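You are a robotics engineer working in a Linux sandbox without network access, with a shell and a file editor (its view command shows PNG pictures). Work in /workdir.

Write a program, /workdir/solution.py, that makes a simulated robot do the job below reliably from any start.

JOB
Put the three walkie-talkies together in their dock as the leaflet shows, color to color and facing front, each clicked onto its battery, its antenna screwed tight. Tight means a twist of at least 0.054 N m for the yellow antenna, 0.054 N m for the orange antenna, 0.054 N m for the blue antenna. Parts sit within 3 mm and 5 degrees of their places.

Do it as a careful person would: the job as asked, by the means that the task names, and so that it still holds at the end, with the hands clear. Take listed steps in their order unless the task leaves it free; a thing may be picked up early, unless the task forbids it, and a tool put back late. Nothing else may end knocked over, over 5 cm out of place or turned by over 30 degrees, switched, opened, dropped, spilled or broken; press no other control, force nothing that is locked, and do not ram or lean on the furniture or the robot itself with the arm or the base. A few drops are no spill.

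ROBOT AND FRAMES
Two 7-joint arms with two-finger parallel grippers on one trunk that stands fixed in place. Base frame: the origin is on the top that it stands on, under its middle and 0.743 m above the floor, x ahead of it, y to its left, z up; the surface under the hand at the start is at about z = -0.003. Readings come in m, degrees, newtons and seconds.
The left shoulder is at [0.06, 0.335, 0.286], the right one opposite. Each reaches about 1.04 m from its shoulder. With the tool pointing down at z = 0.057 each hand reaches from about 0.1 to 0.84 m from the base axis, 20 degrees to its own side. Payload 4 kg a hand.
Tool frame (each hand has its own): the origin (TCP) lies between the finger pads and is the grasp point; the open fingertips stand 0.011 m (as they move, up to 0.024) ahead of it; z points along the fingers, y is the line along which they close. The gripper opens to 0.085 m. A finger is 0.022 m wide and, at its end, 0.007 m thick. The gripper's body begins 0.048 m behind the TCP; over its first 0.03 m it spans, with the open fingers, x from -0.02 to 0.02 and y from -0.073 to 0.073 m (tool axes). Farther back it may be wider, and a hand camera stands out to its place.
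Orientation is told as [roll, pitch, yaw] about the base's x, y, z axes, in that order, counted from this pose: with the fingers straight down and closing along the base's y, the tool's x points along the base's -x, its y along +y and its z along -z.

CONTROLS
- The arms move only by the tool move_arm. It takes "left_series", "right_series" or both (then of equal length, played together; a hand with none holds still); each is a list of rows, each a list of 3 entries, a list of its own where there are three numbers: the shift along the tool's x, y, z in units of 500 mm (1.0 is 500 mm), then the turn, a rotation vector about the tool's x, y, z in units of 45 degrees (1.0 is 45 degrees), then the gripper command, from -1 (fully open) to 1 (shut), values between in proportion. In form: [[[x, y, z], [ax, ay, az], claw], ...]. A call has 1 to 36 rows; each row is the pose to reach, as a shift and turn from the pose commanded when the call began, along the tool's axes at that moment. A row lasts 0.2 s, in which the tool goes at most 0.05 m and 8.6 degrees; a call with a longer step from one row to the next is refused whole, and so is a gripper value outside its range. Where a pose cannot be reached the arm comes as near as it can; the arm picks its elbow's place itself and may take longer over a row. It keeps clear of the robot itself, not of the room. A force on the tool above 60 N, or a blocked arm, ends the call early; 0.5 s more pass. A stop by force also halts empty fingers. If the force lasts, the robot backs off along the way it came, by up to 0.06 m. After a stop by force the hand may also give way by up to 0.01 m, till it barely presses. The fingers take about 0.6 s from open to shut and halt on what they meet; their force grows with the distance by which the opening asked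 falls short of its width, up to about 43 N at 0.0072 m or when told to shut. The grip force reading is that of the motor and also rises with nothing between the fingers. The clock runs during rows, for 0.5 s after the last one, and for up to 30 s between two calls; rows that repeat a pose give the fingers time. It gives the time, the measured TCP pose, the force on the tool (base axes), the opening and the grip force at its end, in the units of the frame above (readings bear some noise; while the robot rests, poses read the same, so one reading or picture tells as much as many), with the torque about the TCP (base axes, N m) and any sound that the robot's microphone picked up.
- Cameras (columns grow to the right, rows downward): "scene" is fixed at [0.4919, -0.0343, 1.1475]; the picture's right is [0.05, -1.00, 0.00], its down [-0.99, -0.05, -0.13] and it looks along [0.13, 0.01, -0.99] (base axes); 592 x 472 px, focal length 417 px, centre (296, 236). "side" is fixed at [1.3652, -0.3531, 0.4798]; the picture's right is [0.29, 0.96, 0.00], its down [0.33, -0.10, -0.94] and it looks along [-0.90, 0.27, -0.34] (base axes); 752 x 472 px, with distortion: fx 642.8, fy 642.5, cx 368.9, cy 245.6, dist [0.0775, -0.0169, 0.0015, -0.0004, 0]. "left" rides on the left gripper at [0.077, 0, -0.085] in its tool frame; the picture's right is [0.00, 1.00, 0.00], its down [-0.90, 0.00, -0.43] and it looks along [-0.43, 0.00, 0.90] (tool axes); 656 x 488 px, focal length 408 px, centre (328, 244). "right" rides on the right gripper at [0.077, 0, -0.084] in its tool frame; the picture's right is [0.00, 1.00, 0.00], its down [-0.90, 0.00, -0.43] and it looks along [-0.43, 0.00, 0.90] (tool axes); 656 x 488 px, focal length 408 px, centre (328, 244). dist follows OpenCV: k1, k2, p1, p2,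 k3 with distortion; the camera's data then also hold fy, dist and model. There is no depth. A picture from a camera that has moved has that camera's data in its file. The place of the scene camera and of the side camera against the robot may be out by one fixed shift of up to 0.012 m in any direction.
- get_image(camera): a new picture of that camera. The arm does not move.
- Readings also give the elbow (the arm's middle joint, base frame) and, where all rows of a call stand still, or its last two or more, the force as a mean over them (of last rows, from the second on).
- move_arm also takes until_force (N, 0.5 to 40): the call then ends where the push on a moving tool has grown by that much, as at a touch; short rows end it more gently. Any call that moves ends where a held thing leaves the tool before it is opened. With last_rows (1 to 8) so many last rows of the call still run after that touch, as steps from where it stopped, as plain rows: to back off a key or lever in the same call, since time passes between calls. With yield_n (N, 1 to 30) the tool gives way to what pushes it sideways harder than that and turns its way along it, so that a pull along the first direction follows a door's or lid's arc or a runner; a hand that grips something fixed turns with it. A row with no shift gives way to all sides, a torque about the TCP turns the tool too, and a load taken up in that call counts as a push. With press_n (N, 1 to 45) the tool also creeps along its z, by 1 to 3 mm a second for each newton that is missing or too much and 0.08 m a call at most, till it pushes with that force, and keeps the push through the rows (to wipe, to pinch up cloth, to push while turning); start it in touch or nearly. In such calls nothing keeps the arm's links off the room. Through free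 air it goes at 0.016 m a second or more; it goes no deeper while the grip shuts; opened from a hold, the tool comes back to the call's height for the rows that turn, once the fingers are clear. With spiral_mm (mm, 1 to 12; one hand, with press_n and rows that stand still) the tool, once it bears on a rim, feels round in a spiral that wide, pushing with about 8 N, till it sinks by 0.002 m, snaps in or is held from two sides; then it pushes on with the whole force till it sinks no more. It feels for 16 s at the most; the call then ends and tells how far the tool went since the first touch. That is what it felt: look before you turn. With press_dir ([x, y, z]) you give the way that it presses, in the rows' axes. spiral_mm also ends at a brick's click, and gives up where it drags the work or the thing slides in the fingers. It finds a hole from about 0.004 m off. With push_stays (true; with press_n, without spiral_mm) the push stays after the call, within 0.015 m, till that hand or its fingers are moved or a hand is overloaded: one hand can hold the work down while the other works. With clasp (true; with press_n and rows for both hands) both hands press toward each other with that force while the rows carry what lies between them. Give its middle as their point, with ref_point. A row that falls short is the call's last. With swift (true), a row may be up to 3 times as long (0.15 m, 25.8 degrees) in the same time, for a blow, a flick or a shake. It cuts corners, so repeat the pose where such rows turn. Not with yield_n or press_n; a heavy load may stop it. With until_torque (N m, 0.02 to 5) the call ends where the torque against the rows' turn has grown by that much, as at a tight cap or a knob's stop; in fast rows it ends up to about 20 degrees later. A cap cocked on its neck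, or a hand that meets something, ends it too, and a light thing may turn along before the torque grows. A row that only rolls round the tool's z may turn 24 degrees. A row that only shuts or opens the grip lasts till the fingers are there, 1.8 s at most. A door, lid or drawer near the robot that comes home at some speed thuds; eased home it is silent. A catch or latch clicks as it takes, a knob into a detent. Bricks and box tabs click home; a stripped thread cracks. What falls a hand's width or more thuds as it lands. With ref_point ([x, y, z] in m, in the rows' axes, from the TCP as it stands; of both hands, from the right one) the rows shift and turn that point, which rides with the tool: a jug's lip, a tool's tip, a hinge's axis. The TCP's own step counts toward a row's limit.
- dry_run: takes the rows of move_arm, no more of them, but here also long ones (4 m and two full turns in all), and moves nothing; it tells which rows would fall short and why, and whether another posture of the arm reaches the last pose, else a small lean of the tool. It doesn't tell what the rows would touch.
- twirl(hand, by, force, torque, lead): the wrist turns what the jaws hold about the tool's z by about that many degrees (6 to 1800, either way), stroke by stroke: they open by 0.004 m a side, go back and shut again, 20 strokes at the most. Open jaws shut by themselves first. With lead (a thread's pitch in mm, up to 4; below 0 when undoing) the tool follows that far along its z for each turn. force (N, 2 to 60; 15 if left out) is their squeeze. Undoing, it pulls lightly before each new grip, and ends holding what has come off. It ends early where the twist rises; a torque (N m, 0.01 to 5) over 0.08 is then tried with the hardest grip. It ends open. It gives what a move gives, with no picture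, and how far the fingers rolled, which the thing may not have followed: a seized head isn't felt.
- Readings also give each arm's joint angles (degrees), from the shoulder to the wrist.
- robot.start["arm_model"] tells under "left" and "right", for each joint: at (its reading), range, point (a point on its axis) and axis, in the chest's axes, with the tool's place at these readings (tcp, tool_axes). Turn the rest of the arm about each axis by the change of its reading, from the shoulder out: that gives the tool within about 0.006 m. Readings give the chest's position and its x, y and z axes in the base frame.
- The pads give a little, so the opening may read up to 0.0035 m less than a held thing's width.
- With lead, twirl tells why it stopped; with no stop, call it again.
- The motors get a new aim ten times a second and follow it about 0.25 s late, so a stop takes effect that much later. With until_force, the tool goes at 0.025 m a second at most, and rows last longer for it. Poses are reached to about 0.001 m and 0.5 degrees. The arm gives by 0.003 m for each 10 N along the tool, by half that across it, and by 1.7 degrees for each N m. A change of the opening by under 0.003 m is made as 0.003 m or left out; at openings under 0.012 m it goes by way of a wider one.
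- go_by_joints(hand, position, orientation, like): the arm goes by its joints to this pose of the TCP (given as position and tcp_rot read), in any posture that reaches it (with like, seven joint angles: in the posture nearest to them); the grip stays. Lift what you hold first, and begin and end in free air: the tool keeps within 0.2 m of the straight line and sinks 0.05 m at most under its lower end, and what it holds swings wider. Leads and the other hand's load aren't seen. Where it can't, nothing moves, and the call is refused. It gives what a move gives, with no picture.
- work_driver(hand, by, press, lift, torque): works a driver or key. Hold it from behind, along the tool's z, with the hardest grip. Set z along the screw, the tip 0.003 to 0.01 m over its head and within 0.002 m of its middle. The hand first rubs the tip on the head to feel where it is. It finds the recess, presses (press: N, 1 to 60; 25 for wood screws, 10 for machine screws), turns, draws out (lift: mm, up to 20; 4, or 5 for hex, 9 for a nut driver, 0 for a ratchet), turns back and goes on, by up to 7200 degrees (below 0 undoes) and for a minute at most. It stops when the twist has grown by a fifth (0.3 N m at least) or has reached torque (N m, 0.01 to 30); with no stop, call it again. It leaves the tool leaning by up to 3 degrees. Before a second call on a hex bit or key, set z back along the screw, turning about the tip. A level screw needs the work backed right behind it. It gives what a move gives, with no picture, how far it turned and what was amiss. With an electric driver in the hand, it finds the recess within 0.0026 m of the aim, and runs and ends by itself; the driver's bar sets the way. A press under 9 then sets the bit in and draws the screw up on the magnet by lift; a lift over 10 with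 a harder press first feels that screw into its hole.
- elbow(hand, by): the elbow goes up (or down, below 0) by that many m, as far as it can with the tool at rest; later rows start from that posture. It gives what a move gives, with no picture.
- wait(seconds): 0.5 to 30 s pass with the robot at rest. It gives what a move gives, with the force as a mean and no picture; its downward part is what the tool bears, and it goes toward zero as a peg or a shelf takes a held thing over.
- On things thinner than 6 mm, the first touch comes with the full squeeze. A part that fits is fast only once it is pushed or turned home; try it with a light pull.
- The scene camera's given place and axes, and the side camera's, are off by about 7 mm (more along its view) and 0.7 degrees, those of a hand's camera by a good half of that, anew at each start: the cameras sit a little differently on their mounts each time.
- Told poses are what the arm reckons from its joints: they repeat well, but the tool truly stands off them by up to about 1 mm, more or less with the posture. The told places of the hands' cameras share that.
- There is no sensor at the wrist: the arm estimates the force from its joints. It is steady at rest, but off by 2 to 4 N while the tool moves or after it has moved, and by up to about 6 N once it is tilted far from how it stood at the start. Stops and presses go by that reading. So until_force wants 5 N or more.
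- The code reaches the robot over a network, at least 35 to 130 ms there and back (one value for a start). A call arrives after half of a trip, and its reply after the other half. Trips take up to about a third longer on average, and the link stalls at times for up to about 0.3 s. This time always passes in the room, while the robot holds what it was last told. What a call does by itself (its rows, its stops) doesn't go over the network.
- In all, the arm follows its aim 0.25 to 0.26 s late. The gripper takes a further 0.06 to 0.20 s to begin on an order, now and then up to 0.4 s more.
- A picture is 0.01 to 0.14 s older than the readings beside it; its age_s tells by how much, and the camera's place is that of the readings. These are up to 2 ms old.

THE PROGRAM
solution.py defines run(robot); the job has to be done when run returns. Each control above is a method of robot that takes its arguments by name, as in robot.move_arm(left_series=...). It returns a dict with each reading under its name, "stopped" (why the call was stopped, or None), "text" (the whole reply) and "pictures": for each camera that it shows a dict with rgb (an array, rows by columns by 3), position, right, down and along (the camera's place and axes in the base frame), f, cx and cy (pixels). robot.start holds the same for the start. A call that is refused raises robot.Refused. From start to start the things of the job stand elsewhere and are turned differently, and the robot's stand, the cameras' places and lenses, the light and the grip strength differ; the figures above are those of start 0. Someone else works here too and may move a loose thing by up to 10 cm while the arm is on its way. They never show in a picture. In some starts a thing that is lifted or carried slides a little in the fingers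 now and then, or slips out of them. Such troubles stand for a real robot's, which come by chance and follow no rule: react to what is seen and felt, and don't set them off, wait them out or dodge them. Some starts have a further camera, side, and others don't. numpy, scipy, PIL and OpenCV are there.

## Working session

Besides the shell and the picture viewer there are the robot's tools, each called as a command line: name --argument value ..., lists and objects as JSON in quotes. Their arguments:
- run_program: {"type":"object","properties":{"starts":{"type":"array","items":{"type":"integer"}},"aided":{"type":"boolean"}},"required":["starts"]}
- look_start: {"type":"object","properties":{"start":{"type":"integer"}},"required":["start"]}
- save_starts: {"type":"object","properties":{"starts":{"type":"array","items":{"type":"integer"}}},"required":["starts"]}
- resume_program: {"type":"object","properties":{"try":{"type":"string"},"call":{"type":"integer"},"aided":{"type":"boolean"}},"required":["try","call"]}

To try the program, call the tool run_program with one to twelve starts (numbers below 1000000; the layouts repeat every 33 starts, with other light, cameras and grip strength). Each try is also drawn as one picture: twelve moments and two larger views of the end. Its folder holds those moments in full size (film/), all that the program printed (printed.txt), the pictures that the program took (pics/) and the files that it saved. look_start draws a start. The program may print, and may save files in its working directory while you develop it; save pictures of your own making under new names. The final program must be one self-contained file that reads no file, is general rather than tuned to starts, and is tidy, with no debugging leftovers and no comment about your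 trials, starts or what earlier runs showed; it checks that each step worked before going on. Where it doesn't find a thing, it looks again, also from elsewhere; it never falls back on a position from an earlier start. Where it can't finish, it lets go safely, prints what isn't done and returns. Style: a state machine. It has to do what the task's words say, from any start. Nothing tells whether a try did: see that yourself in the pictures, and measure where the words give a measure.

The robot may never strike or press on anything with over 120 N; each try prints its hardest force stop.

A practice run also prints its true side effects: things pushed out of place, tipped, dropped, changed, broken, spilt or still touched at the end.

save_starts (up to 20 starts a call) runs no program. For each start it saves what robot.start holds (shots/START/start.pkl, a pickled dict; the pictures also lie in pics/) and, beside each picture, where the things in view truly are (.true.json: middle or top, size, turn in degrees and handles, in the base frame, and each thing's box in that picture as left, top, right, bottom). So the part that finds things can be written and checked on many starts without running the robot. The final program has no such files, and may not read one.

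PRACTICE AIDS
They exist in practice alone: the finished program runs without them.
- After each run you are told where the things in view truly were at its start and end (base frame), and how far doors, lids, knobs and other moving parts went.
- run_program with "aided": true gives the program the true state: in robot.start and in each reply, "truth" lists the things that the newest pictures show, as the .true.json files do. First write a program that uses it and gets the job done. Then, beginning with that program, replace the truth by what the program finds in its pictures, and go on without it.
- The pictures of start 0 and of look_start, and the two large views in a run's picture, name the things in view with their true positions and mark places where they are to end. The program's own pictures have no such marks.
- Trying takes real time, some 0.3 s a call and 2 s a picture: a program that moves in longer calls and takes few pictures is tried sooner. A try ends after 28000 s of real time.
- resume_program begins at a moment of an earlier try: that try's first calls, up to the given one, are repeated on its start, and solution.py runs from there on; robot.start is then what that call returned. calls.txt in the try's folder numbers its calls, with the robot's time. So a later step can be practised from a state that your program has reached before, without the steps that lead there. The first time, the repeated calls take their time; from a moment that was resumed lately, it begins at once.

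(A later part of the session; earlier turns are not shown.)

```bash
cd /workdir && cat dev/src/30_finding.py dev/src/40_arm.py
```

```text
# ---------------------------------------------------------------- finding things

CELL = 0.005
MAP_CORNER, MAP_CELLS = np.array([-0.5, -0.9]), 360


def map_points(height):
    cells = np.moveaxis(np.indices((MAP_CELLS, MAP_CELLS)), 0, -1)
    return np.insert(MAP_CORNER + CELL * cells, 2, height, axis=-1)


def plan_view(view, image, height):
    """The image laid onto a level of the map (rows along x), and where the view shows that."""
    pixels = view.project(map_points(height))
    return sample(image, pixels), view.shows(pixels)


def spot_dock(view, seated):
    """The likeliest place of the dock, a dark top with three labels in a row, and its score."""
    rgb, shown = plan_view(view, view.rgb, DOCK_HEIGHT)
    rgb = cv2.GaussianBlur(rgb, (0, 0), 0.8) / np.percentile(view.light[::4, ::4], 85)
    (red, green, blue), light = cv2.split(rgb), rgb.max(-1)
    maps = {"yellow": ramp(green - blue - np.abs(red - green), -0.05, 0.3) ** 2,
            "orange": ramp(red - green - np.abs(green - blue), -0.05, 0.15) ** 2,
            "blue": ramp(blue - red, -0.05, 0.25) ** 2,
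            "dark": ramp(light, 0.65, 0.15), "grey": ramp(light, 0.9, 0.45)}
    maps = {name: np.pad(np.log(np.where(shown, value, 0.2) + 0.02), 30, constant_values=-4)
            for name, value in maps.items()}
    pockets = {colour: colour if ("battery", colour) in seated else "dark" for colour in COLOURS}
    probes = [probe for colour, x in POCKET_X.items() for side in (-1, 1)
              for probe in ((colour, x + side * 0.017, -0.033), (pockets[colour], x + side * 0.012, 0.0),
                            ("grey", x + side * 0.022, 0.034), ("grey", x + side * 0.039, -0.025))]
    best = -np.inf, None
    for yaw in np.arange(0, 360, 3) * DEG:
        score = 0
        for name, x, y in probes:
            row, column = 30 + np.round(turn(Z * yaw)[:2, :2] @ [x, y] / CELL).astype(int)
            score = score + maps[name][row:row + MAP_CELLS, column:column + MAP_CELLS]
        if score.max() > best[0]:
            place = MAP_CORNER + CELL * np.array(np.unravel_index(score.argmax(), score.shape))
            best = score.max(), shift([*place, DOCK_HEIGHT]) @ turn(Z * yaw)
    return np.exp(best[0] / len(probes)), Thing("dock", pose=best[1])


def labels_match(view, dock, others):
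    """Whether each of the dock's labels that is in view has its colour; the pockets all look alike."""
    finishes, numbers = stencil(view, dock, others)
    labels = [view.paint[colour][(finishes == colour)[numbers]] for colour in COLOURS]
    return all(label.mean() > 0.2 for label in labels if len(label) > 150)


def calibrate_camera(arm, views, dock):
    """Fit the dock and the mounting of the arm's camera, and take its white from the dock's grey."""
    if len(views) < 3:
        return False
    refine(dock, views, [], [0.01, 0.01, 0.01, 0, 0, 0.05], (24, 12, 6, 3),
           lens_leeway=[0.003, 0.003, 0.004, 0.006, 0.006, 0.006])
    if np.median([grade(view, dock, []) for view in views]) < GOOD_FIT:
        raise DockMoved("the views of the dock do not agree")
    finishes, numbers = stencil(views[0], dock)
    white = np.median(views[0].rgb[(finishes == "grey")[numbers]], axis=0) * arm.white * [1.03, 1, 0.97]
    arm.white = np.float32(white / white.mean())
    return True


def common_points(first, second):
    """Points of texture that both views show, placed where their rays meet."""
    sift = cv2.SIFT_create()
    (spots, looks), (other_spots, other_looks) = (
        sift.detectAndCompute(view.grey, ~view.fingers) for view in (first, second))
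    if not spots or not other_spots:
        return np.zeros((0, 3))
    matches = cv2.BFMatcher(crossCheck=True).match(looks, other_looks)
    rays = first.rays([spots[match.queryIdx].pt for match in matches])
    other_rays = second.rays([other_spots[match.trainIdx].pt for match in matches])
    baseline, across = second.pose[:3, 3] - first.pose[:3, 3], np.cross(rays, other_rays)
    depth = dot(np.cross(baseline, other_rays), across) / (dot(across, across) + 1e-9)
    met = (np.abs(unit(across) @ baseline) < 0.003) & (depth > 0.15)
    return first.pose[:3, 3] + rays[met] * depth[met, None]


def spot_leaflet(points, level):
    """The leaning board that the points show, and how far it may be off sideways; or None."""
    points = points[(points[:, 2] > level + 0.02) & (points[:, 2] < level + LEAFLET_HEIGHT)]
    best, random = np.zeros(len(points), bool), np.random.default_rng(0)
    for _ in range(1500 if len(points) > 20 else 0):
        first, second, third = random.choice(points, 3, replace=False)
        normal, offsets = unit(np.cross(second - first, third - first)), points - first
        near = (np.abs(offsets @ normal) < 0.004) & (np.linalg.norm(offsets, axis=1) < 0.4)
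        if 0.4 < abs(normal[2]) < 0.6 and np.sum(near & (points[:, 2] > level + 0.1)) > 6:
            best = max(best, near, key=np.sum)
    if best.sum() < 20:
        return None, np.inf
    middle = points[best].mean(0)
    normal = np.linalg.svd(points[best] - middle, full_matrices=False)[2][2]
    frame = shift([*middle[:2], level]) @ turn(Z * (bearing(normal * normal[2]) + np.pi / 2))
    left, right = np.percentile((points[best] - middle) @ frame[:3, 0], (2, 98))
    pose = frame @ shift([(left + right) / 2, LEAFLET_RUN * (level - middle[2]), 0])
    return Thing("leaflet", pose=pose), abs(LEAFLET_HALF - 0.02 - (right - left) / 2)


# The turns that leave a part standing or tip it onto one of its sides.
FACES = (0 * X, X * np.pi / 2, -X * np.pi / 2, Y * np.pi / 2, -Y * np.pi / 2)
PAINT_AREA = {"battery": (5e-4, 9e-3), "radio": (5e-4, 12e-3), "antenna": (5e-5, 2e-3)}
# Leeways for `refine`.
AT_REST = np.array([0.01, 0.01, 0.0015, 0.002, 0.002, 0.3])
ASKEW = np.array([0.01, 0.01, 0.01, 0.2, 0.2, 0.3])
GOOD_FIT, FAIR_FIT = 0.68, 0.62


def resting(part, face, yaw, place, level):
    """The part's pose when it rests on the level, tipped onto a face, its middle over the place."""
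    pose = turn(Z * yaw) @ turn(face) @ shift(-part.core)
    return shift([*place[:2], level + np.abs(pose[2, :3]) @ part.body / 2]) @ pose


def largest_patch(view, colour, done):
    """The largest patch of a colour outside the mask `done`, as a mask."""
    mask = np.uint8((view.paint[colour] > 0.7) & ~done)
    mask = cv2.morphologyEx(mask, cv2.MORPH_OPEN, np.ones((3, 3), np.uint8))
    mask = cv2.morphologyEx(mask, cv2.MORPH_CLOSE, np.ones((7, 7), np.uint8))
    count, labels, stats, _ = cv2.connectedComponentsWithStats(mask)
    return labels == (1 + stats[1:, cv2.CC_STAT_AREA].argmax() if count > 1 else -1)


def guesses(view, part, place, level):
    """The five ways of resting near the place whose drawings suit the picture best."""
    every, play = int(np.ceil(view.focal / np.linalg.norm(place - view.pose[:3, 3]) / 500)), 12
    evidence = np.dstack([view.paint[part.colour], view.paint["dark"]])[::every, ::every] * 2 - 1
    evidence[view.fingers[::every, ::every] > 0] = 0
    evidence = np.pad(evidence, ((play, play), (play, play), (0, 0)))
    worth = {part.colour: (1, 0), "dark": (0, 0.7), "print": (-0.4, 0.4)}

    def slide(guess):
        finishes, numbers = stencil(view, guess)
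        numbers = numbers[::every, ::every] % FINGERS
        left, top, width, height = cv2.boundingRect(numbers)
        if width == 0:
            return -np.inf
        pattern = np.float32([worth.get(finish, (0, 0)) for finish in finishes[:numbers.max() + 1]])
        _, score, _, spot = cv2.minMaxLoc(cv2.matchTemplate(
            evidence[top:top + height + 2 * play, left:left + width + 2 * play],
            pattern[numbers[top:top + height, left:left + width]], cv2.TM_CCORR))
        pixel = view.project(guess.middle) + (np.array(spot) - play) * every
        guess.pose = shift(view.on_level(pixel, guess.middle[2]) - guess.middle) @ guess.pose
        return score

    ways = [part.at(resting(part, face, yaw * DEG, place, level)) for yaw in range(0, 360, 20)
            for face in (FACES[1:2] if part.kind == "antenna" else FACES)]
    if part.kind == "antenna":
        ways += [Thing(*part.key, shift([*place[:2], level]), level + sunk) for sunk in (0, HOLDER_HEIGHT)]
    return sorted(ways, key=slide)[-5:]


def fit_near(view, thing, others, leeway, offsets=((0, 0, 0),)):
    """The best of the fits begun at these offsets from the thing's place, and its grade."""
    fits = [thing.at(shift(offset) @ thing.pose) for offset in offsets]
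    for fit in fits:
        refine(fit, [view], others, leeway, (24, 8, 4, 3))
    return max(((fit, grade(view, fit, others)) for fit in fits), key=lambda graded: graded[1])


def settle(view, part, others):
    """Fit a resting part to the view, letting it lie askew only if that is much better."""
    spinning = part.kind == "antenna" and part.pose[2, 2] > 0.9
    refine(part, [view], others, AT_REST * [1, 1, 1, 1, 1, not spinning])
    mark = grade(view, part, others)
    if 0.5 < mark < 0.78:
        askew = part.at(part.pose)
        refine(askew, [view], others, ASKEW, (10, 6, 4, 3))
        if grade(view, askew, others) > mark + 0.1:
            part.pose, mark = askew.pose, grade(view, askew, others) - 0.05
    return mark


def spot_parts(view, colour, dock, known):
    """The parts of a colour that the view shows besides the known things."""
    known, done = list(known), np.zeros(view.fingers.shape, bool)
    for _ in range(6):
        done |= cv2.dilate(draw(view, known)[1], np.ones((7, 7), np.uint8)) > 0
        patch = largest_patch(view, colour, done)
        if patch.sum() < 50:
            return
        centre, level = np.argwhere(patch).mean(0)[::-1], dock.pose[2, 3]
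        if dock.block().distance(view.on_level(centre, level + 0.02)) > 0.021:
            level += TRAY_FLOOR - DOCK_HEIGHT
        place = view.on_level(centre, level + 0.025)
        distance = np.linalg.norm(place - view.pose[:3, 3])
        area = patch.sum() * (distance / view.focal) ** 2
        fits = [(settle(view, guess, known), guess)
                for kind, (least, most) in PAINT_AREA.items() if least < area < most and distance < 0.6
                for guess in guesses(view, Thing(kind, colour), place, level)
                if agreement(view, guess, known) > 0.45]
        mark, part = max(fits, key=lambda fit: fit[0], default=(0, None))
        if mark > GOOD_FIT and share_in_view(view, part, known) > 0.75:
            known.append(part)
            yield part
        else:
            done |= patch


def fittings_seen(view, part, others):
    """The area of the part's labels, keys and knobs that is seen, less that which is missed."""
    finishes, numbers = stencil(view, part, others)
    fittings = np.uint8(np.isin(finishes, ("dark", "print")))[numbers]
    body = np.zeros_like(numbers)
    fill(body, cv2.convexHull(np.float32(view.project(apply(part.pose, part.pieces[0].corners)))), 1)
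    beside = (cv2.dilate(fittings & ~body, np.ones((15, 15), np.uint8)) > 0) & (numbers == 0)
    backdrop = np.percentile(view.light[beside], 60) if beside.any() else 1.0
    inside = cv2.erode(fittings, np.ones((4, 4), np.uint8)) > 0
    seen = np.where(body[inside], 1 - view.paint[part.colour][inside],
                    ramp(view.light[inside] / backdrop, 0.8, 0.55))
    return np.sum(2 * seen - 1) * (np.linalg.norm(part.middle - view.pose[:3, 3]) / view.focal) ** 2


def weigh_sides(view, part, others):
    """Count the view's vote on which way round the part is, and turn it the winning way."""
    poses = [part.pose @ shift(part.core) @ turn(axis * np.pi) @ shift(-part.core)
             for axis in (0 * X, X, Y, Z)]
    votes = part.votes + [fittings_seen(view, part.at(pose), others) for pose in poses]
    part.pose, part.votes = poses[votes.argmax()], votes[np.arange(4) ^ votes.argmax()]


# ---------------------------------------------------------------- arms

WIDE_OPEN, FINGER_PLAY, STAND_OFF = 0.085, 0.009, 0.07
# How far the middle of a way may be shifted, along it and across it.
BOWS = [(0.08, 0), (-0.08, 0), (0, 0)]
BOWS += [(0, side * aside) for aside in (0.05, 0.1, 0.17, 0.26) for side in (1, -1)]
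LIMB_RADIUS, ELBOW_SAG = 0.065, 55 * DEG


def fingertip_lead(opening):
    """How far the fingertips stand ahead of the TCP; they swing on links of 57.5 mm."""
    return np.sqrt(0.0575 ** 2 - (0.037 - (WIDE_OPEN - opening) / 2) ** 2) - 0.033


def hand_balls(opening):
    """Balls that cover fingers, gripper, camera and wrist, in the tool frame."""
    tip, pad = fingertip_lead(opening), opening / 2
    finger = [(0.0075, pad + 0.004, tip - 0.0035, 0.0045), (0, pad + 0.004, tip - 0.0035, 0.0045),
              (0.007, pad + 0.005, tip - 0.012, 0.0055), (0.006, pad + 0.007, tip - 0.021, 0.007),
              (0.006, pad + 0.008, tip - 0.033, 0.008), (0.004, pad + 0.019, tip - 0.051, 0.014),
              (0.008, pad / 2 + 0.02, -0.06, 0.013), (0, pad / 3 + 0.044, -0.072, 0.018),
              (0, 0.035, -0.095, 0.03)]
    balls = {(sx * x, sy * y, z, r) for x, y, z, r in finger for sx in (-1, 1) for sy in (-1, 1)}
    balls |= {(0, 0, -0.105, 0.043), (0, 0, -0.15, 0.05), (0, 0, -0.2, 0.05), (0, 0, -0.255, 0.055),
              (0, 0, -0.31, 0.065), (0.055, 0, -0.12, 0.025)}
    for side in (-1, 1):
        balls |= {(0.083, side * 0.01, -0.098, 0.028), (0.058, side * 0.025, -0.17, 0.035)}
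    return np.array(sorted(balls))


Posture = namedtuple("Posture", "stretch heading stoop swing bend roll")


class Arm:
    """One arm: its readings, what it can reach, and its moves."""

    def __init__(self, robot, side):
        self.robot, self.side = robot, side
        model = robot.start["arm_model"][side]
        joints = np.array(model["point"] + [model["tcp"]])
        self.shoulder = joints[1] + robot.start["chest position"]
        self.upper, self.fore, self.hand = np.linalg.norm(joints[3::2] - joints[1:7:2], axis=1)
        self.heading_sign = np.sign(model["axis"][0][2])
        self.roll_sign = np.sign(np.dot(model["axis"][6], joints[7] - joints[5]))
        self.asked_opening, self.fence, self.heard = WIDE_OPEN, [], set()
        self.lens_error, self.white = np.eye(4), np.ones(3, np.float32)
        self.note(robot.start)
        self.lens = between(self.pose, camera_pose(robot.start["pictures"][side]))

    def note(self, reply):
        def reading(name):
            return np.array(reply[f"{self.side}_{name}"])

        tilt = Rotation.from_euler("xyz", reading("tcp_rot"), degrees=True).as_rotvec()
        self.pose = shift(reading("position")) @ turn(tilt) @ TOOL_DOWN
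        self.joints = reading("joint angles") * DEG
        self.force, self.moment = reading("contact_force"), reading("moment")
        self.opening = float(reading("opening"))
        self.stopped = reply["stopped"]
        self.heard |= {sound for sound in ("snap", "click", "pop") if sound in str(reply.get("heard"))}

    def forearm(self, poses):
        """For tool poses, the frame at the wrist with z along the forearm and y along the elbow's axis."""
        wrist = poses[..., :3, 3] - self.hand * poses[..., :3, 2] - self.shoulder
        stretch, outward = np.linalg.norm(wrist, axis=-1, keepdims=True), unit(wrist * [1, 1, 0])
        cosine = (stretch ** 2 + self.fore ** 2 - self.upper ** 2) / (2 * stretch * self.fore)
        slope = np.arcsin(wrist[..., 2:] / stretch) - np.arccos(np.clip(cosine, -1, 1))
        along, axis = outward * np.cos(slope) + Z * np.sin(slope), np.cross(Z, outward)
        frames = poses.copy()
        frames[..., :3, :] = np.stack([np.cross(axis, along), axis, along, wrist + self.shoulder], -1)
        return frames

    def posture(self, poses):
        """With the elbow up: the wrist's distance and heading, the upper arm's slant, the wrist's angles."""
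        _, axis, along, wrist = np.moveaxis(self.forearm(poses)[..., :3, :], -1, 0)
        tool_x, tool_z, reach = poses[..., :3, 0], poses[..., :3, 2], wrist - self.shoulder
        hinge = unit(np.cross(along, tool_z))
        return Posture(stretch=np.linalg.norm(reach, axis=-1), heading=bearing(reach),
                       stoop=angle_about(axis, Z, reach - self.fore * along),
                       swing=angle_about(along, axis, hinge), bend=angle_about(hinge, along, tool_z),
                       roll=angle_about(tool_z, np.cross(tool_z, hinge), tool_x))

    def limb_room(self, poses):
        """The room between the fence and the arm's links, with the elbow up or sagging to either side."""
        along, wrist = np.moveaxis(self.forearm(poses)[..., :3, 2:], -1, 0)
        top, line = wrist - self.fore * along, unit(wrist - self.shoulder)
        aside = np.cross(line, top - self.shoulder)
        elbows = np.array([top + np.sin(sag) * aside + (1 - np.cos(sag)) * np.cross(line, aside)
                           for sag in (-ELBOW_SAG, 0, ELBOW_SAG)])
        points = np.array([elbows + share * (end - elbows)
                           for end, most in ((self.shoulder, 0.6), (wrist, 0.8))
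                           for share in np.linspace(0, most, 5)])
        rooms = [block.distance(points).min((0, 1)) - LIMB_RADIUS for block in self.fence]
        return np.min([np.ones(wrist.shape[:-1]), *rooms], axis=0)

    def loads(self, poses):
        """How near each pose comes to each of the arm's limits: 1 at the limit, 0 or less at ease."""
        stretch, heading, _, swing, bend, roll = self.posture(poses)
        return np.stack([(stretch - self.upper - self.fore + 0.06) / 0.048, (0.31 - stretch) / 0.052,
                         (np.abs(heading) - 130 * DEG) / (40 * DEG), (np.abs(swing) - 60 * DEG) / (55 * DEG),
                         (bend - 98 * DEG) / (15 * DEG), (32 * DEG - bend) / (20 * DEG),
                         1 - self.limb_room(poses) / 0.02, (np.abs(roll) - 150 * DEG) / (22 * DEG)], -1)

    def rearing(self, poses):
        """From 0 to 1 as the upper arm comes upright, where the shoulder tends to turn back to front."""
        return ramp(self.posture(poses).stoop, 16 * DEG, 0)

    def strain(self, poses):
        """How awkward each pose is: 0 at ease, infinite out of reach."""
        loads, roll = np.maximum(self.loads(poses), 0), np.abs(self.posture(poses).roll)
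        unease = dot(loads, loads) + 0.6 * ramp(roll, np.pi / 2, np.pi) ** 2 + 0.4 * self.rearing(poses)
        return np.where(loads.max(-1) > 1, np.inf, unease)

    def allows(self, way):
        """Whether the way keeps about within the limits, the wrist's roll apart."""
        loads = self.loads(way)[:, :-1]
        return (loads < np.maximum(loads[0], 1) + 0.2).all()

    def to_polar(self, pose):
        """A pose as radius, heading and height about the shoulder, lean (two numbers) and yaw."""
        offset = pose[:3, 3] - self.shoulder
        local = turn(-Z * bearing(offset)) @ pose
        lean = unit(np.cross(-Z, local[:3, 2])) * np.arccos(np.clip(-local[2, 2], -1, 1))
        yaw = bearing((turn(-lean) @ local)[:3, 0])
        wrist = self.posture(pose).heading
        heading = wrist + wrap(bearing(offset) - wrist)
        return np.array([np.hypot(*offset[:2]), heading, offset[2], *lean[:2], yaw])

    def from_polar(self, polar):
        radius, heading, height, lean_x, lean_y, yaw = polar
        return (shift(self.shoulder) @ turn(Z * heading) @ shift([radius, 0, height])
                @ turn([lean_x, lean_y, 0]) @ turn(Z * (yaw + np.pi)) @ TOOL_DOWN)

    def tracks(self, goal):
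        """Ways round the shoulder to the goal, some bowed aside, with no regard to what is in them."""
        first, last = self.to_polar(self.pose), self.to_polar(goal)
        near, ahead = wrap(last[5] - first[5]), turn(Z * bearing(goal[:3, 3] - self.pose[:3, 3]))[:3, :2]
        leaning = np.abs([first[3:5], last[3:5]]).max() > 20 * DEG
        for spin, righting in itertools.product((near, near - np.sign(near) * 2 * np.pi), range(1 + leaning)):
            last[5] = first[5] + spin
            count = np.abs((last - first) / [0.025, 0.025 / last[0], 0.04, 0.1, 0.1, 0.13]).max()
            polar = np.linspace(first, last, int(count) + 3)
            bow = np.sin(np.linspace(0, np.pi, len(polar)))[:, None]
            polar[:, 3:5] *= 1 - righting * bow
            direct = np.array([self.from_polar(point) for point in polar])
            rolls = np.unwrap(np.r_[self.roll_sign * self.joints[6], self.posture(direct).roll])
            if abs(rolls[-1]) < 182 * DEG:
                for offset in BOWS:
                    track = direct.copy()
                    track[:, :3, 3] += bow * (ahead @ offset)
                    yield track

    def rows(self, poses, start):
        """The poses as rows of a call; turns past a half circle are counted on, not wrapped."""
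        claw = float(np.clip(1 - 2 * self.asked_opening / WIDE_OPEN, -1, 1))
        rows, spin = [], np.zeros(3)
        for pose in poses:
            offset, short_way = np.split(step_of(between(start, pose)), 2)
            spin = min(short_way, short_way - 2 * np.pi * unit(short_way),
                       key=lambda way: np.linalg.norm(way - spin))
            rows.append([(offset / 0.5).tolist(), (spin / (45 * DEG)).tolist(), claw])
        return {f"{self.side}_series": rows}

    def follow(self, corners, stride=0.045, swing=8.3 * DEG, **options):
        """Go in straight lines through the poses; False if the move was stopped."""
        poses = [self.pose]
        for corner in corners:
            start = poses[-1]
            count = max(1, int(np.ceil(np.max(np.divide(gap(start, corner), (stride, swing))))))
            step = step_of(between(start, corner))
            poses += [start @ nudge(step * (i + 1) / count) for i in range(count)]
        for i in range(1, len(poses), 36):
            self.note(self.robot.move_arm(**self.rows(poses[i:i + 36], poses[i - 1]), **options))
            if self.stopped:
                return False
        return True

    def can_follow(self, way):
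        picks = np.unique(np.linspace(0, len(way) - 1, 24).round().astype(int))
        return "short" not in self.robot.dry_run(**self.rows(way[picks], self.pose))["text"]

    def set_fingers(self, opening):
        self.asked_opening = opening
        self.follow([self.pose])

    def feel_toward(self, pose, force=8):
        """Go slowly to the pose; True if something was touched on the way."""
        return not self.follow([pose], stride=0.005, until_force=force)

    def back_off(self, distance=STAND_OFF):
        self.follow([self.pose @ shift(-Z * distance)], stride=0.015)

    def unwind(self, pose):
        """Go to the pose by the joints, into the usual posture; both ends have to be high in free air."""
        _, heading, stoop, swing, bend, roll = self.posture(pose)
        like = np.r_[self.heading_sign * heading, stoop, 0, np.pi / 2, swing, bend, self.roll_sign * roll]
        angles = Rotation.from_matrix((pose @ TOOL_DOWN)[:3, :3]).as_euler("xyz", degrees=True)
        with contextlib.suppress(self.robot.Refused):
            self.note(self.robot.go_by_joints(hand=self.side, position=pose[:3, 3].tolist(),
                                              orientation=angles.tolist(), like=(like / DEG).tolist()))

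    def raise_elbow(self):
        with contextlib.suppress(self.robot.Refused):
            self.note(self.robot.elbow(hand=self.side, by=0.25))
```

```bash
cd /workdir && cat dev/src/50_scene.py dev/src/60_plan.py
```

```text
# ---------------------------------------------------------------- what is known

PARTS = [Key(kind, colour) for kind in KINDS for colour in COLOURS]
BENEATH = dict(zip(PARTS[3:], PARTS))
SEATS = {"battery": (0, 0, 0), "radio": (0, 0, BATTERY_HEIGHT),
         "antenna": (STUD_X, 0, BATTERY_HEIGHT + RADIO_HEIGHT + 0.0005)}
# Leeways for `refine`.
SLIDING = np.array([0.0003, 0.0003, 0.006, 0.004, 0.004, 0.004])
SWINGING = np.array([0.004, 0.0003, 0.004, 0.004, 0.1, 0.004])
DOCK_DRIFT = np.array([0.004, 0.004, 0, 0, 0, 0.03])
SEAT_PLAY = np.array([0.002, 0.002, 0, 0, 0, 0.02])
CARRY_HEIGHT, OVER_PARTS, BERTH = 0.047, 0.112, 0.02


class Scene:
    """Where things are. A part is loose, held, seated in the dock, or else not found."""

    def __init__(self, arms):
        self.dock = self.leaflet = self.held = self.in_hand = self.table_tint = None
        self.loose, self.seated, self.last_seen, self.holders = {}, set(), {}, {}
        self.fixtures = [Block(np.eye(4), (-0.1, -0.06, 0), (0.06, 0.06, 1))]
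        self.fixtures += [Block(shift(arm.shoulder), (-0.06, -0.06, -0.3), (0.06, 0.06, 0.1)) for arm in arms]
        self.arms, self.headroom = arms, LEAFLET_HEIGHT + 0.025
        self.bare, self.inland, self.bad_spots = np.zeros((MAP_CELLS, MAP_CELLS), bool), None, []

    @property
    def level(self):
        return self.dock.pose[2, 3] - DOCK_HEIGHT if self.dock else 0.0

    def beside_dock(self, x, y):
        return apply(self.dock.pose, np.array([[x, y, -0.01]]))[0]

    def in_seat(self, key):
        kind, colour = key
        pose = self.dock.pose @ shift([POCKET_X[colour], 0, -POCKET_DEPTH]) @ shift(SEATS[kind])
        return Thing(kind, colour, pose, self.dock.pose[2, 3])

    def things(self, but=None):
        known = [self.dock, self.leaflet, self.held, *self.loose.values(), *map(self.in_seat, self.seated)]
        return [thing for thing in known if thing and thing.key != but]

    def blocks(self, but=None):
        return [thing.block() for thing in self.things(but) if thing not in (self.leaflet, self.held)]

    def fence_leaflet(self, doubt):
        """Cover the leaflet with a stair of blocks that hands and arms keep clear of."""
        half, step = LEAFLET_HALF + doubt, LEAFLET_HEIGHT / 6
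        fence = [Block(self.leaflet.pose, (-half, LEAFLET_RUN * z, 0), (half, LEAFLET_DEPTH, z + step))
                 for z in step * np.arange(6)]
        self.fixtures += fence
        for arm in self.arms:
            arm.fence = fence

    def lifted(self, track, balls):
        """The track, raised so that the balls pass over all things; its ends go straight up and down."""
        way = track.copy()
        if self.held:
            way[:, 2, 3] = track[[0, -1], 2, 3].min()
        centres, radii = apply(way, balls[:, :3]), balls[:, 3]
        from_ends = np.linalg.norm((centres - centres[[0, -1], None])[..., :2], axis=-1).min(0)
        berth = radii + np.minimum(0.6 * from_ends, BERTH)
        lowest = np.full(berth.shape, self.level + (CARRY_HEIGHT if self.held else self.headroom))
        for block in self.fixtures + self.blocks():
            over = block.distance_in_plan(centres) < berth
            lowest[over] = np.maximum(lowest[over], block.top + BERTH)
        heights = way[:, 2, 3] + np.maximum(lowest + radii - centres[..., 2], 0).max(1)
        heights = maximum_filter1d(heights, 3)
        heights[[0, -1]] = np.maximum(heights, track[:, 2, 3])[[0, -1]]
        way[:, 2, 3] = np.minimum(np.maximum.accumulate(heights), np.maximum.accumulate(heights[::-1])[::-1])
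        return np.concatenate([track[:1], way, track[-1:]])

    def cost_of(self, way):
        """Its length; with a part in the hand, weighted by how far and where that could fall."""
        places, weights = way[:, :3, 3], 1
        if self.held:
            weights = (places[1:, 2] - self.level) ** 2 * (1 + 10 * self.brink(places[1:]) ** 2)
        return np.sum(weights * np.linalg.norm(np.diff(places, axis=0), axis=1))

    def notice(self, view, expected=None):
        """Bring all that the view shows up to date; the expected part has to be in it."""
        if self.held:
            self.follow_held(view)
        self.follow_dock(view)
        self.map_bare_table(view)
        confirmed = self.seated | {self.held and self.held.key}
        for key, part in list(self.loose.items()):
            if key == expected or share_in_view(view, part, self.things(key)) > 0.75:
                if settle(view, part, self.things(key)) > FAIR_FIT:
                    confirmed.add(key)
                else:
                    del self.loose[key]
        for colour in COLOURS:
            for part in spot_parts(view, colour, self.dock, self.things()):
                if part.key not in confirmed:
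                    confirmed.add(part.key)
                    self.loose[part.key] = part
        for key in confirmed & set(self.loose):
            part = self.loose[key]
            self.ground(view, part)
            self.last_seen[key] = part.middle
            if part.kind != "antenna":
                weigh_sides(view, part, self.things(key))
            elif part.sunk_to > self.level + HOLDER_HEIGHT:
                self.holders[key] = Block(part.pose, (-0.012, -0.012, 0), (0.012, 0.012, HOLDER_HEIGHT))

    def ground(self, view, part):
        """Tell by the colour round its foot whether a part rests on the table or on a tray."""
        block, ring = part.block(), map_points(self.level)
        if abs(block.bottom - self.level) > 0.008 or np.abs(part.pose[2, :3]).max() < 0.995:
            return
        pixels = view.project(ring[np.abs(block.distance(ring) - 0.016) < 0.008])
        pixels = pixels[view.shows(pixels)].round().astype(int)
        columns, rows = pixels[draw(view, self.things())[1][pixels[:, 1], pixels[:, 0]] == 0].T
        if len(rows) > 30:
            if np.median((tint_of(view.rgb[rows, columns]) - 0.6 * self.table_tint) @ self.table_tint) > 0:
                floor, part.sunk_to = self.level, -np.inf
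            else:
                floor = self.level + TRAY_FLOOR
            view.raise_along_ray(part, floor - block.bottom)
            settle(view, part, self.things(part.key))

    def follow_held(self, view):
        """Fit the held part: it may slide down in the fingers and, less readily, swing in them."""
        part, hand, others = self.held, view.arm.pose, self.things(self.held.key)
        slid, mark = fit_near(view, part, others, SLIDING, np.outer(np.arange(6) * 0.01, -Z))
        swung = part.at(slid.pose)
        refine(swung, [view], others, SWINGING, (24, 10, 4, 3), axes=hand)
        better = grade(view, swung, others) > mark + 0.5 * gap(slid.pose, swung.pose)[1]
        part.pose = swung.pose if better else slid.pose
        self.in_hand = between(hand, part.pose)

    def follow_dock(self, view):
        """Fit the dock anew if the view is from right over it or shows most of it."""
        dock, others = self.dock, self.things(self.dock.key)
        overhead = dock.block().distance_in_plan(view.arm.pose[:3, 3]) < 0.03
        if share_in_view(view, dock, others) > (0.1 if overhead else 0.7):
            offsets = np.outer((0, 0.009, -0.009, 0.02, -0.02), dock.pose[:3, 0])
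            fit, mark = fit_near(view, dock, others, DOCK_DRIFT, offsets)
            if mark > GOOD_FIT and labels_match(view, fit, others):
                self.dock = fit
            elif not any(self.sees_seated(view, key) for key in self.seated):
                raise DockMoved("the dock is not where it was")

    def accept_dock(self, view, dock):
        """Take a rough sighting as the dock if it can be fitted to the view."""
        former, best = self.dock, GOOD_FIT
        if former:
            view.raise_along_ray(dock, former.middle[2] - dock.middle[2])
        found, leeway = former, [0.02, 0.02, 0 if former else 0.01, 0, 0, 0.1]
        for aside in (0, 0.02, -0.02):
            self.dock = fit = dock.at(dock.pose @ shift(Y * aside))
            for reach in (14, 8, 8, 3):
                refine(fit, [view], self.things(fit.key), leeway, [reach])
            mark = grade(view, fit, self.things(fit.key))
            if mark > best and share_in_view(view, fit, []) > 0.7:
                found, best = fit, mark
        self.dock = found
        return found is not former

    def sees_seated(self, view, key):
        """Whether the view shows the part in its seat, None if it can't tell. The dock is centred on it."""
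        part, others = self.in_seat(key), self.things(key)
        share = share_in_view(view, part, others)
        fit, mark = fit_near(view, part, others, SEAT_PLAY)
        mark *= gap(fit.pose, part.pose)[0] < 0.008
        if share > 0.2 and mark > GOOD_FIT:
            self.dock.pose = shift(fit.middle - part.middle) @ self.dock.pose
            return True
        return False if share > 0.5 and mark < FAIR_FIT else None

    def map_bare_table(self, view):
        """Mark the cells that have the table's colour, and how far inside its outline each cell lies."""
        tint, shown = plan_view(view, tint_of(view.rgb), self.level)
        if self.table_tint is None:
            beside = np.abs(self.dock.block().distance(map_points(self.level)) - 0.04) < 0.02
            self.table_tint = np.median(tint[shown & beside], axis=0)
        tolerance = max(0.06, 0.45 * np.linalg.norm(self.table_tint))
        self.bare |= shown & (np.linalg.norm(tint - self.table_tint, axis=-1) < tolerance)
        top = cv2.morphologyEx(np.uint8(self.bare), cv2.MORPH_OPEN, np.ones((9, 9), np.uint8))
        top[self.dock.block().distance_in_plan(map_points(0)) == 0] = 1
        cv2.fillConvexPoly(top, cv2.convexHull(cv2.findNonZero(top)), 1)
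        self.inland = cv2.distanceTransform(top, cv2.DIST_L2, 5) * CELL

    def brink(self, places):
        """From 0 for places well inside the table that has been seen, to 1 at its edge."""
        cells = (places[None, :, 1::-1] - MAP_CORNER[::-1]) / CELL
        return ramp(sample(self.inland, cells)[0], 0.2, 0.03)

    def free_spots(self, near):
        """A few places of bare table, well apart, on the way from a point to the dock."""
        room = cv2.distanceTransform(np.uint8(self.bare), cv2.DIST_L2, 5) * CELL
        places = map_points(self.level)[room > 0.06]
        for block in self.fixtures + self.blocks() + self.bad_spots:
            places = places[block.distance(places) > 0.07]
        places = places[np.linalg.norm(places - self.dock.middle, axis=1) < 0.42]
        for _ in range(6):
            if len(places):
                detour = sum(np.linalg.norm(places - end, axis=1) ** 2 for end in (near, self.dock.middle))
                detour += 0.06 * self.brink(places)
                yield places[detour.argmin()]
                places = places[np.linalg.norm(places - places[detour.argmin()], axis=1) > 0.1]


# ---------------------------------------------------------------- planning

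# `pose` is the tool's in the part's frame.
Grasp = namedtuple("Grasp", "name pose width tilt cost")
# One pick and place. `stop` is where the part is set down, or None if it goes into its seat.
Hop = namedtuple("Hop", "cost key arm grasp stop")


def grasps_of(part):
    """Grasps across the part's width and depth, coming from over its top, its side or its foot."""
    grasps, top = [], part.body[2] - 0.026
    for spin in range(0, 360, 30 if part.kind == "antenna" else 90):
        width = part.body[0 if spin % 180 else 1]
        for tilt in (0, 15, -15, 30, -30, 45, -45, 60, -60, 90, -90, 120, -120):
            for height in {90: (top, part.body[2] / 2, 0.02), 120: (0.026,)}.get(abs(tilt), (top,)):
                depth = np.interp(abs(tilt), (45, 90, 135), (-0.003, 0.0055, -0.003)) - fingertip_lead(width)
                pose = (shift(Z * height) @ turn(Z * spin * DEG) @ TOOL_DOWN
                        @ turn(Y * tilt * DEG) @ shift(Z * depth))
                grasps.append(Grasp((spin, tilt, height), pose, width, abs(tilt), 10 * width))
    return grasps


def hold_costs(scene, arms, part, poses, grasps):
    """What it costs to hold the part, by arm, pose and grasp: infinite where it can't be done."""
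    blocks = scene.fixtures + scene.blocks(part.key) + list(scene.holders.values())
    costs = np.full((len(arms), len(poses), len(grasps)), np.inf)
    for column, grasp in enumerate(grasps):
        tools, balls = poses @ grasp.pose, hand_balls(grasp.width + FINGER_PLAY)
        balls[balls[:, 3] > 0.02, 3] += 0.008
        lowest = (apply(tools, balls[:, :3])[..., 2] - balls[:, 3])[:, balls[:, 3] > 0.012].min(1)
        rows = np.flatnonzero((tools[:, 2, 2] < -0.45) & (np.abs(tools[:, 2, 1]) < 0.4)
                              & (lowest > scene.level + TRAY_RIM + 0.005))
        tools = tools[rows]
        stages = np.array([tools, tools @ shift(-Z * 0.02), tools @ shift(-Z * STAND_OFF),
                           shift(Z * 0.11) @ tools])
        room = clearance(stages, balls, blocks).min(0)
        common = np.where(room > 0, 2 * ramp(room, 0.006, 0) ** 2, np.inf) + 2 * (1 + tools[:, 2, 2])
        for layer, arm in enumerate(arms):
            costs[layer, rows, column] = common + arm.strain(stages).max(0)
    return costs


def first_hop(scene, arms, part, surcharge):
    """The first hop of the cheapest way from the part's place into its seat, or None.

    `surcharge(key, arm, grasp)` adds to the cost of that first hop.
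    """
    grasps, yaws = grasps_of(part), np.arange(0, 360, 30) * DEG
    seat = scene.in_seat(part.key).pose
    seats = [seat @ turn(Z * yaw) for yaw in (yaws if part.kind == "antenna" else [0])]
    lying = [face for face in FACES[1:] if turn(face)[2, :3] @ part.pose[2, :3] > 0.7]
    stops = [resting(part, face, yaw, spot, scene.level)
             for spot in scene.free_spots(part.middle) for face in [FACES[0], *lying] for yaw in yaws]
    poses = np.array([part.pose, *stops, *seats])
    holding = hold_costs(scene, arms, part, poses, grasps)
    taking = holding + [grasp.cost for grasp in grasps]
    holding[:, -len(seats):] += [(grasp.tilt / 20) ** 2 if grasp.tilt <= 45 else np.inf for grasp in grasps]

    stopover = (8 if part.kind == "antenna" else 2) + scene.brink(poses[:, :3, 3]) + 2 * sum(
        np.linalg.norm(poses[:, :3, 3] - end[:3, 3], axis=1) for end in (part.pose, seat))
    to_go = np.r_[np.full(1 + len(stops), np.inf), np.zeros(len(seats))]
    for _ in range(3):
        onward = (holding + to_go[:, None]).min(1, keepdims=True)
        to_go[1:-len(seats)] = ((taking + onward).min((0, 2)) + stopover)[1:-len(seats)]
    first = np.array([[surcharge(part.key, arm, grasp) for grasp in grasps] for arm in arms])
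    totals = holding + to_go[:, None] + (first if part is scene.held else first + taking[:, 0])[:, None]
    layer, row, column = np.unravel_index(totals.argmin(), totals.shape)
    if np.isinf(totals.min()):
        return None
    return Hop(totals.min(), part.key, arms[layer], grasps[column], poses[row] if row <= len(stops) else None)


def viewpoints(scene, arm, target, distance, lean):
    """Tool poses from which the arm's camera sees the target from that far, and their costs."""
    sideways = np.cross(unit((target - arm.shoulder) * [1, 1, 0]), Z)
    aim = turn(lean) @ shift(-apply(arm.lens, np.array([[0, -0.08 * distance, distance]]))[0])
    tilts, yaws = np.array(list(itertools.product((0, 15, -15, 30, 45), range(0, 360, 15)))).T * DEG
    poses = np.array([shift(target) @ turn(sideways * tilt) @ turn(Z * yaw) @ TOOL_DOWN @ aim
                      for tilt, yaw in zip(tilts, yaws)])
    room = clearance(poses, hand_balls(WIDE_OPEN), scene.fixtures + scene.blocks())
    free = (room > 0.02) & (poses[:, 2, 3] > scene.level + scene.headroom)
    return poses, np.where(free, arm.strain(poses) + np.abs(tilts) / (15 * DEG), np.inf)


def roll_range(scene, arm, point, but=None):
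    """A run of upright tool poses, 10 degrees apart, that the wrist can roll through with ease."""
    upright = shift(point) @ TOOL_DOWN
    rolls = np.arange(-140, 141, 10) * DEG
    poses = np.array([upright @ turn(Z * (roll - arm.posture(upright).roll)) for roll in rolls])
    room = clearance(poses, hand_balls(0.03), scene.fixtures + scene.blocks(but))
    free = (room > 0.002) & np.isfinite(arm.strain(shift(Z * STAND_OFF) @ poses))
    runs = [np.arange(first, last) for first in range(len(rolls))
            for last in range(first, min(first + 15, len(rolls)) + 1) if free[first:last].all()]
    return poses[max(runs, key=lambda run: (len(run), -abs(rolls[run].sum())))]
```

```bash
cd /workdir && cat dev/src/70_hands.py
```

```text
# ---------------------------------------------------------------- moving and looking

class Hands:
    """Moves and looks with one arm at a time; the other waits aside."""

    def __init__(self, robot):
        self.robot = robot
        self.arms = [Arm(robot, side) for side in ("left", "right")]
        self.arm, self.grip_width = self.arms[0], 0.0
        self.scene = Scene(self.arms)

    def travel(self, arm, goal):
        """Make the arm the working one and take it to the goal; False if it does not get there."""
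        if arm is not self.arm:
            self.park()
            self.arm = arm
        self.straighten()
        return self.go(goal)

    def straighten(self):
        """Bring a sagging elbow up, and turn a shoulder round that stands back to front."""
        arm = self.arm
        if abs(arm.joints[2]) > 50 * DEG:
            arm.raise_elbow()
        if abs(arm.joints[2]) > 90 * DEG:
            _, heading, *_, yaw = arm.to_polar(arm.pose)
            if any(self.go(arm.from_polar([0.38, heading + aside, 0.12, 0, 0, np.clip(yaw, -1.5, 1.5)]))
                   for aside in (0, 0.6, -0.6)):
                arm.unwind(arm.pose)

    def go(self, goal):
        """Take the best free way to the goal; False if there is none or the arm falls short."""
        arm = self.arm
        balls, held = hand_balls(max(arm.opening, arm.asked_opening)), self.scene.held
        if held:
            points = np.array(list(itertools.product(*np.linspace(held.low, held.high, 4).T)))
            balls = np.vstack([balls, np.insert(apply(self.scene.in_hand, points), 3, 0.001, axis=1)])
        ways = [self.scene.lifted(track, balls) for track in arm.tracks(goal)]
        ways = [way for way in ways if arm.allows(way)]
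        for way in sorted(ways, key=lambda way: self.scene.cost_of(way) * (1 + arm.rearing(way).mean()))[:5]:
            if arm.can_follow(way):
                corners = [pose for before, pose in zip(way, way[1:-1]) if not np.allclose(before, pose)]
                self.move([*corners, goal])
                distance, angle = gap(arm.pose, goal)
                return distance < 0.006 and angle < 3 * DEG
        return False

    def move(self, poses, **options):
        went = self.arm.follow(poses, **options)
        self.check_hold()
        if not went:
            raise Setback(f"the {self.arm.side} arm was stopped: {self.arm.stopped}")

    def check_hold(self):
        scene, part = self.scene, self.scene.held
        if part:
            part.pose = self.arm.pose @ scene.in_hand
            scene.last_seen[part.key] = part.middle
            if self.arm.opening < self.grip_width - 0.007:
                self.put_down_here()
                raise Setback(f"the {part} slipped out of the grasp")

    def holds_squarely(self):
        return abs(self.arm.opening - self.grip_width) < 0.0025

    def park(self):
        arm = self.arm
        yaw = np.clip(arm.to_polar(arm.pose)[5], -1.5, 1.5)
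        goals = [arm.from_polar([0.43, np.copysign(heading * DEG, arm.shoulder[1]), 0.1, 0, 0, yaw])
                 for heading in (60, 40, 80)]
        if any(self.travel(arm, goal) for goal in goals):
            return
        self.move([shift(Z * (goals[0][2, 3] - arm.pose[2, 3])) @ arm.pose])
        arm.unwind(goals[0])
        if gap(arm.pose, goals[0])[0] > 0.05:
            raise Setback(f"the {arm.side} arm finds no way aside")

    def park_both(self):
        for arm in self.working_arm_first():
            self.arm = arm
            self.park()

    def working_arm_first(self):
        return sorted(self.arms, key=lambda arm: arm is not self.arm)

    def photo(self, camera=None):
        picture = self.robot.get_image(camera=camera or self.arm.side)["pictures"]
        return View(picture[camera]) if camera else View(picture[self.arm.side], self.arm)

    def look(self, target, distance, arms, lean=(0, 0, 0), dislike=None):
        """A view of the target from the handiest pose, or None. `dislike` prices tool poses."""
        options = []
        for arm in [self.arm] if self.scene.held else arms:
            poses, costs = viewpoints(self.scene, arm, target, distance, np.multiply(lean, DEG))
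            costs += [0.4 * gap(arm.pose, pose)[1] + 1.5 * (arm is not self.arm) for pose in poses]
            costs += dislike(poses) if dislike else 0
            options += [(cost, arm, pose) for cost, pose in zip(costs, poses) if np.isfinite(cost)]
        for _, arm, pose in sorted(options, key=lambda option: option[0])[:24:4]:
            if not self.scene.held and arm.pose[2, 3] > self.scene.level + 0.07:
                arm.asked_opening = WIDE_OPEN
            if self.travel(arm, pose):
                return self.photo()
        return None

    def take(self, part, grasp):
        """From the stand-off, close the fingers on the part and lift it a little."""
        arm, goal = self.arm, part.pose @ grasp.pose
        self.move([goal @ shift(-Z * (STAND_OFF - 0.005))])
        if arm.feel_toward(goal, 10) and gap(arm.pose, goal)[0] > 0.004:
            raise Setback(f"the fingers met something on their way to the {part}")
        arm.set_fingers(0)
        if abs(arm.opening - grasp.width + 0.001) > 0.004:
            raise Setback(f"the fingers did not close squarely on the {part}")
        miss = step_of(between(arm.pose, goal)) * [1, 0, 1, 0, 1, 0]
        self.scene.in_hand, self.grip_width = nudge(miss) @ np.linalg.inv(grasp.pose), arm.opening
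        self.scene.held, part.sunk_to = self.scene.loose.pop(part.key), -np.inf
        self.move([shift(Z * 0.024) @ arm.pose], stride=0.008)

    def hand_for(self, pose, height):
        """The tool pose that has the held part that high above the pose."""
        return shift(Z * height) @ pose @ np.linalg.inv(self.scene.in_hand)

    def carry_over(self, pose, height):
        """Bring the held part that high over the pose and look at it; False if there is no way."""
        arrived = self.travel(self.arm, self.hand_for(pose, height))
        self.scene.notice(self.photo())
        return arrived

    def lower_onto(self, pose, height):
        """Bring the held part down from that height; returns how far above the pose it rests."""
        self.move([self.hand_for(pose, height - 0.002)])
        for force in (7, 12):
            self.arm.feel_toward(self.hand_for(pose, -0.006), force)
            self.check_hold()
            proud = self.scene.held.pose[2, 3] - pose[2, 3]
            if proud < 0.005:
                break
        return proud

    def has_caught(self):
        """Pull lightly; if the part beneath comes along, go back down and return True."""
        rest, lift = self.arm.pose, Z * 0.015
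        self.move([shift(lift) @ rest], stride=0.005)
        view, part = self.photo(), self.scene.in_seat(BENEATH[self.scene.held.key])
        fit, _ = fit_near(view, part, self.scene.things(part.key), SEAT_PLAY, [0 * Z, lift])
        caught = fit.middle[2] > part.middle[2] + lift[2] / 2
        if caught:
            self.move([rest], stride=0.005)
        return caught

    def stroke(self, start, angle, opening):
        """Grip an antenna in the start pose, turn it and let go; returns the twist that it held."""
        arm = self.arm
        self.move([start], stride=0.01)
        arm.set_fingers(opening)
        if arm.opening < ANTENNA_WIDTH - 0.003:
            raise Setback("the antenna is not between the fingers")
        self.move([start @ nudge([0, 0, THREAD_PITCH * angle / (2 * np.pi), 0, 0, angle])])
        loaded = arm.moment[2]
        arm.set_fingers(ANTENNA_WIDTH + FINGER_PLAY)
        return loaded - arm.moment[2]

    def let_go(self):
        self.arm.set_fingers(min(self.arm.opening + FINGER_PLAY + 0.002, WIDE_OPEN))
        self.scene.held = None

    def put_down_here(self):
        """Lower whatever is between the fingers until it rests, and let go."""
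        arm, self.scene.held = self.arm, None
        if arm.opening > 0.005:
            arm.feel_toward(shift(Z * (self.scene.level - arm.pose[2, 3])) @ arm.pose, 6)
            self.let_go()
            arm.back_off()
```

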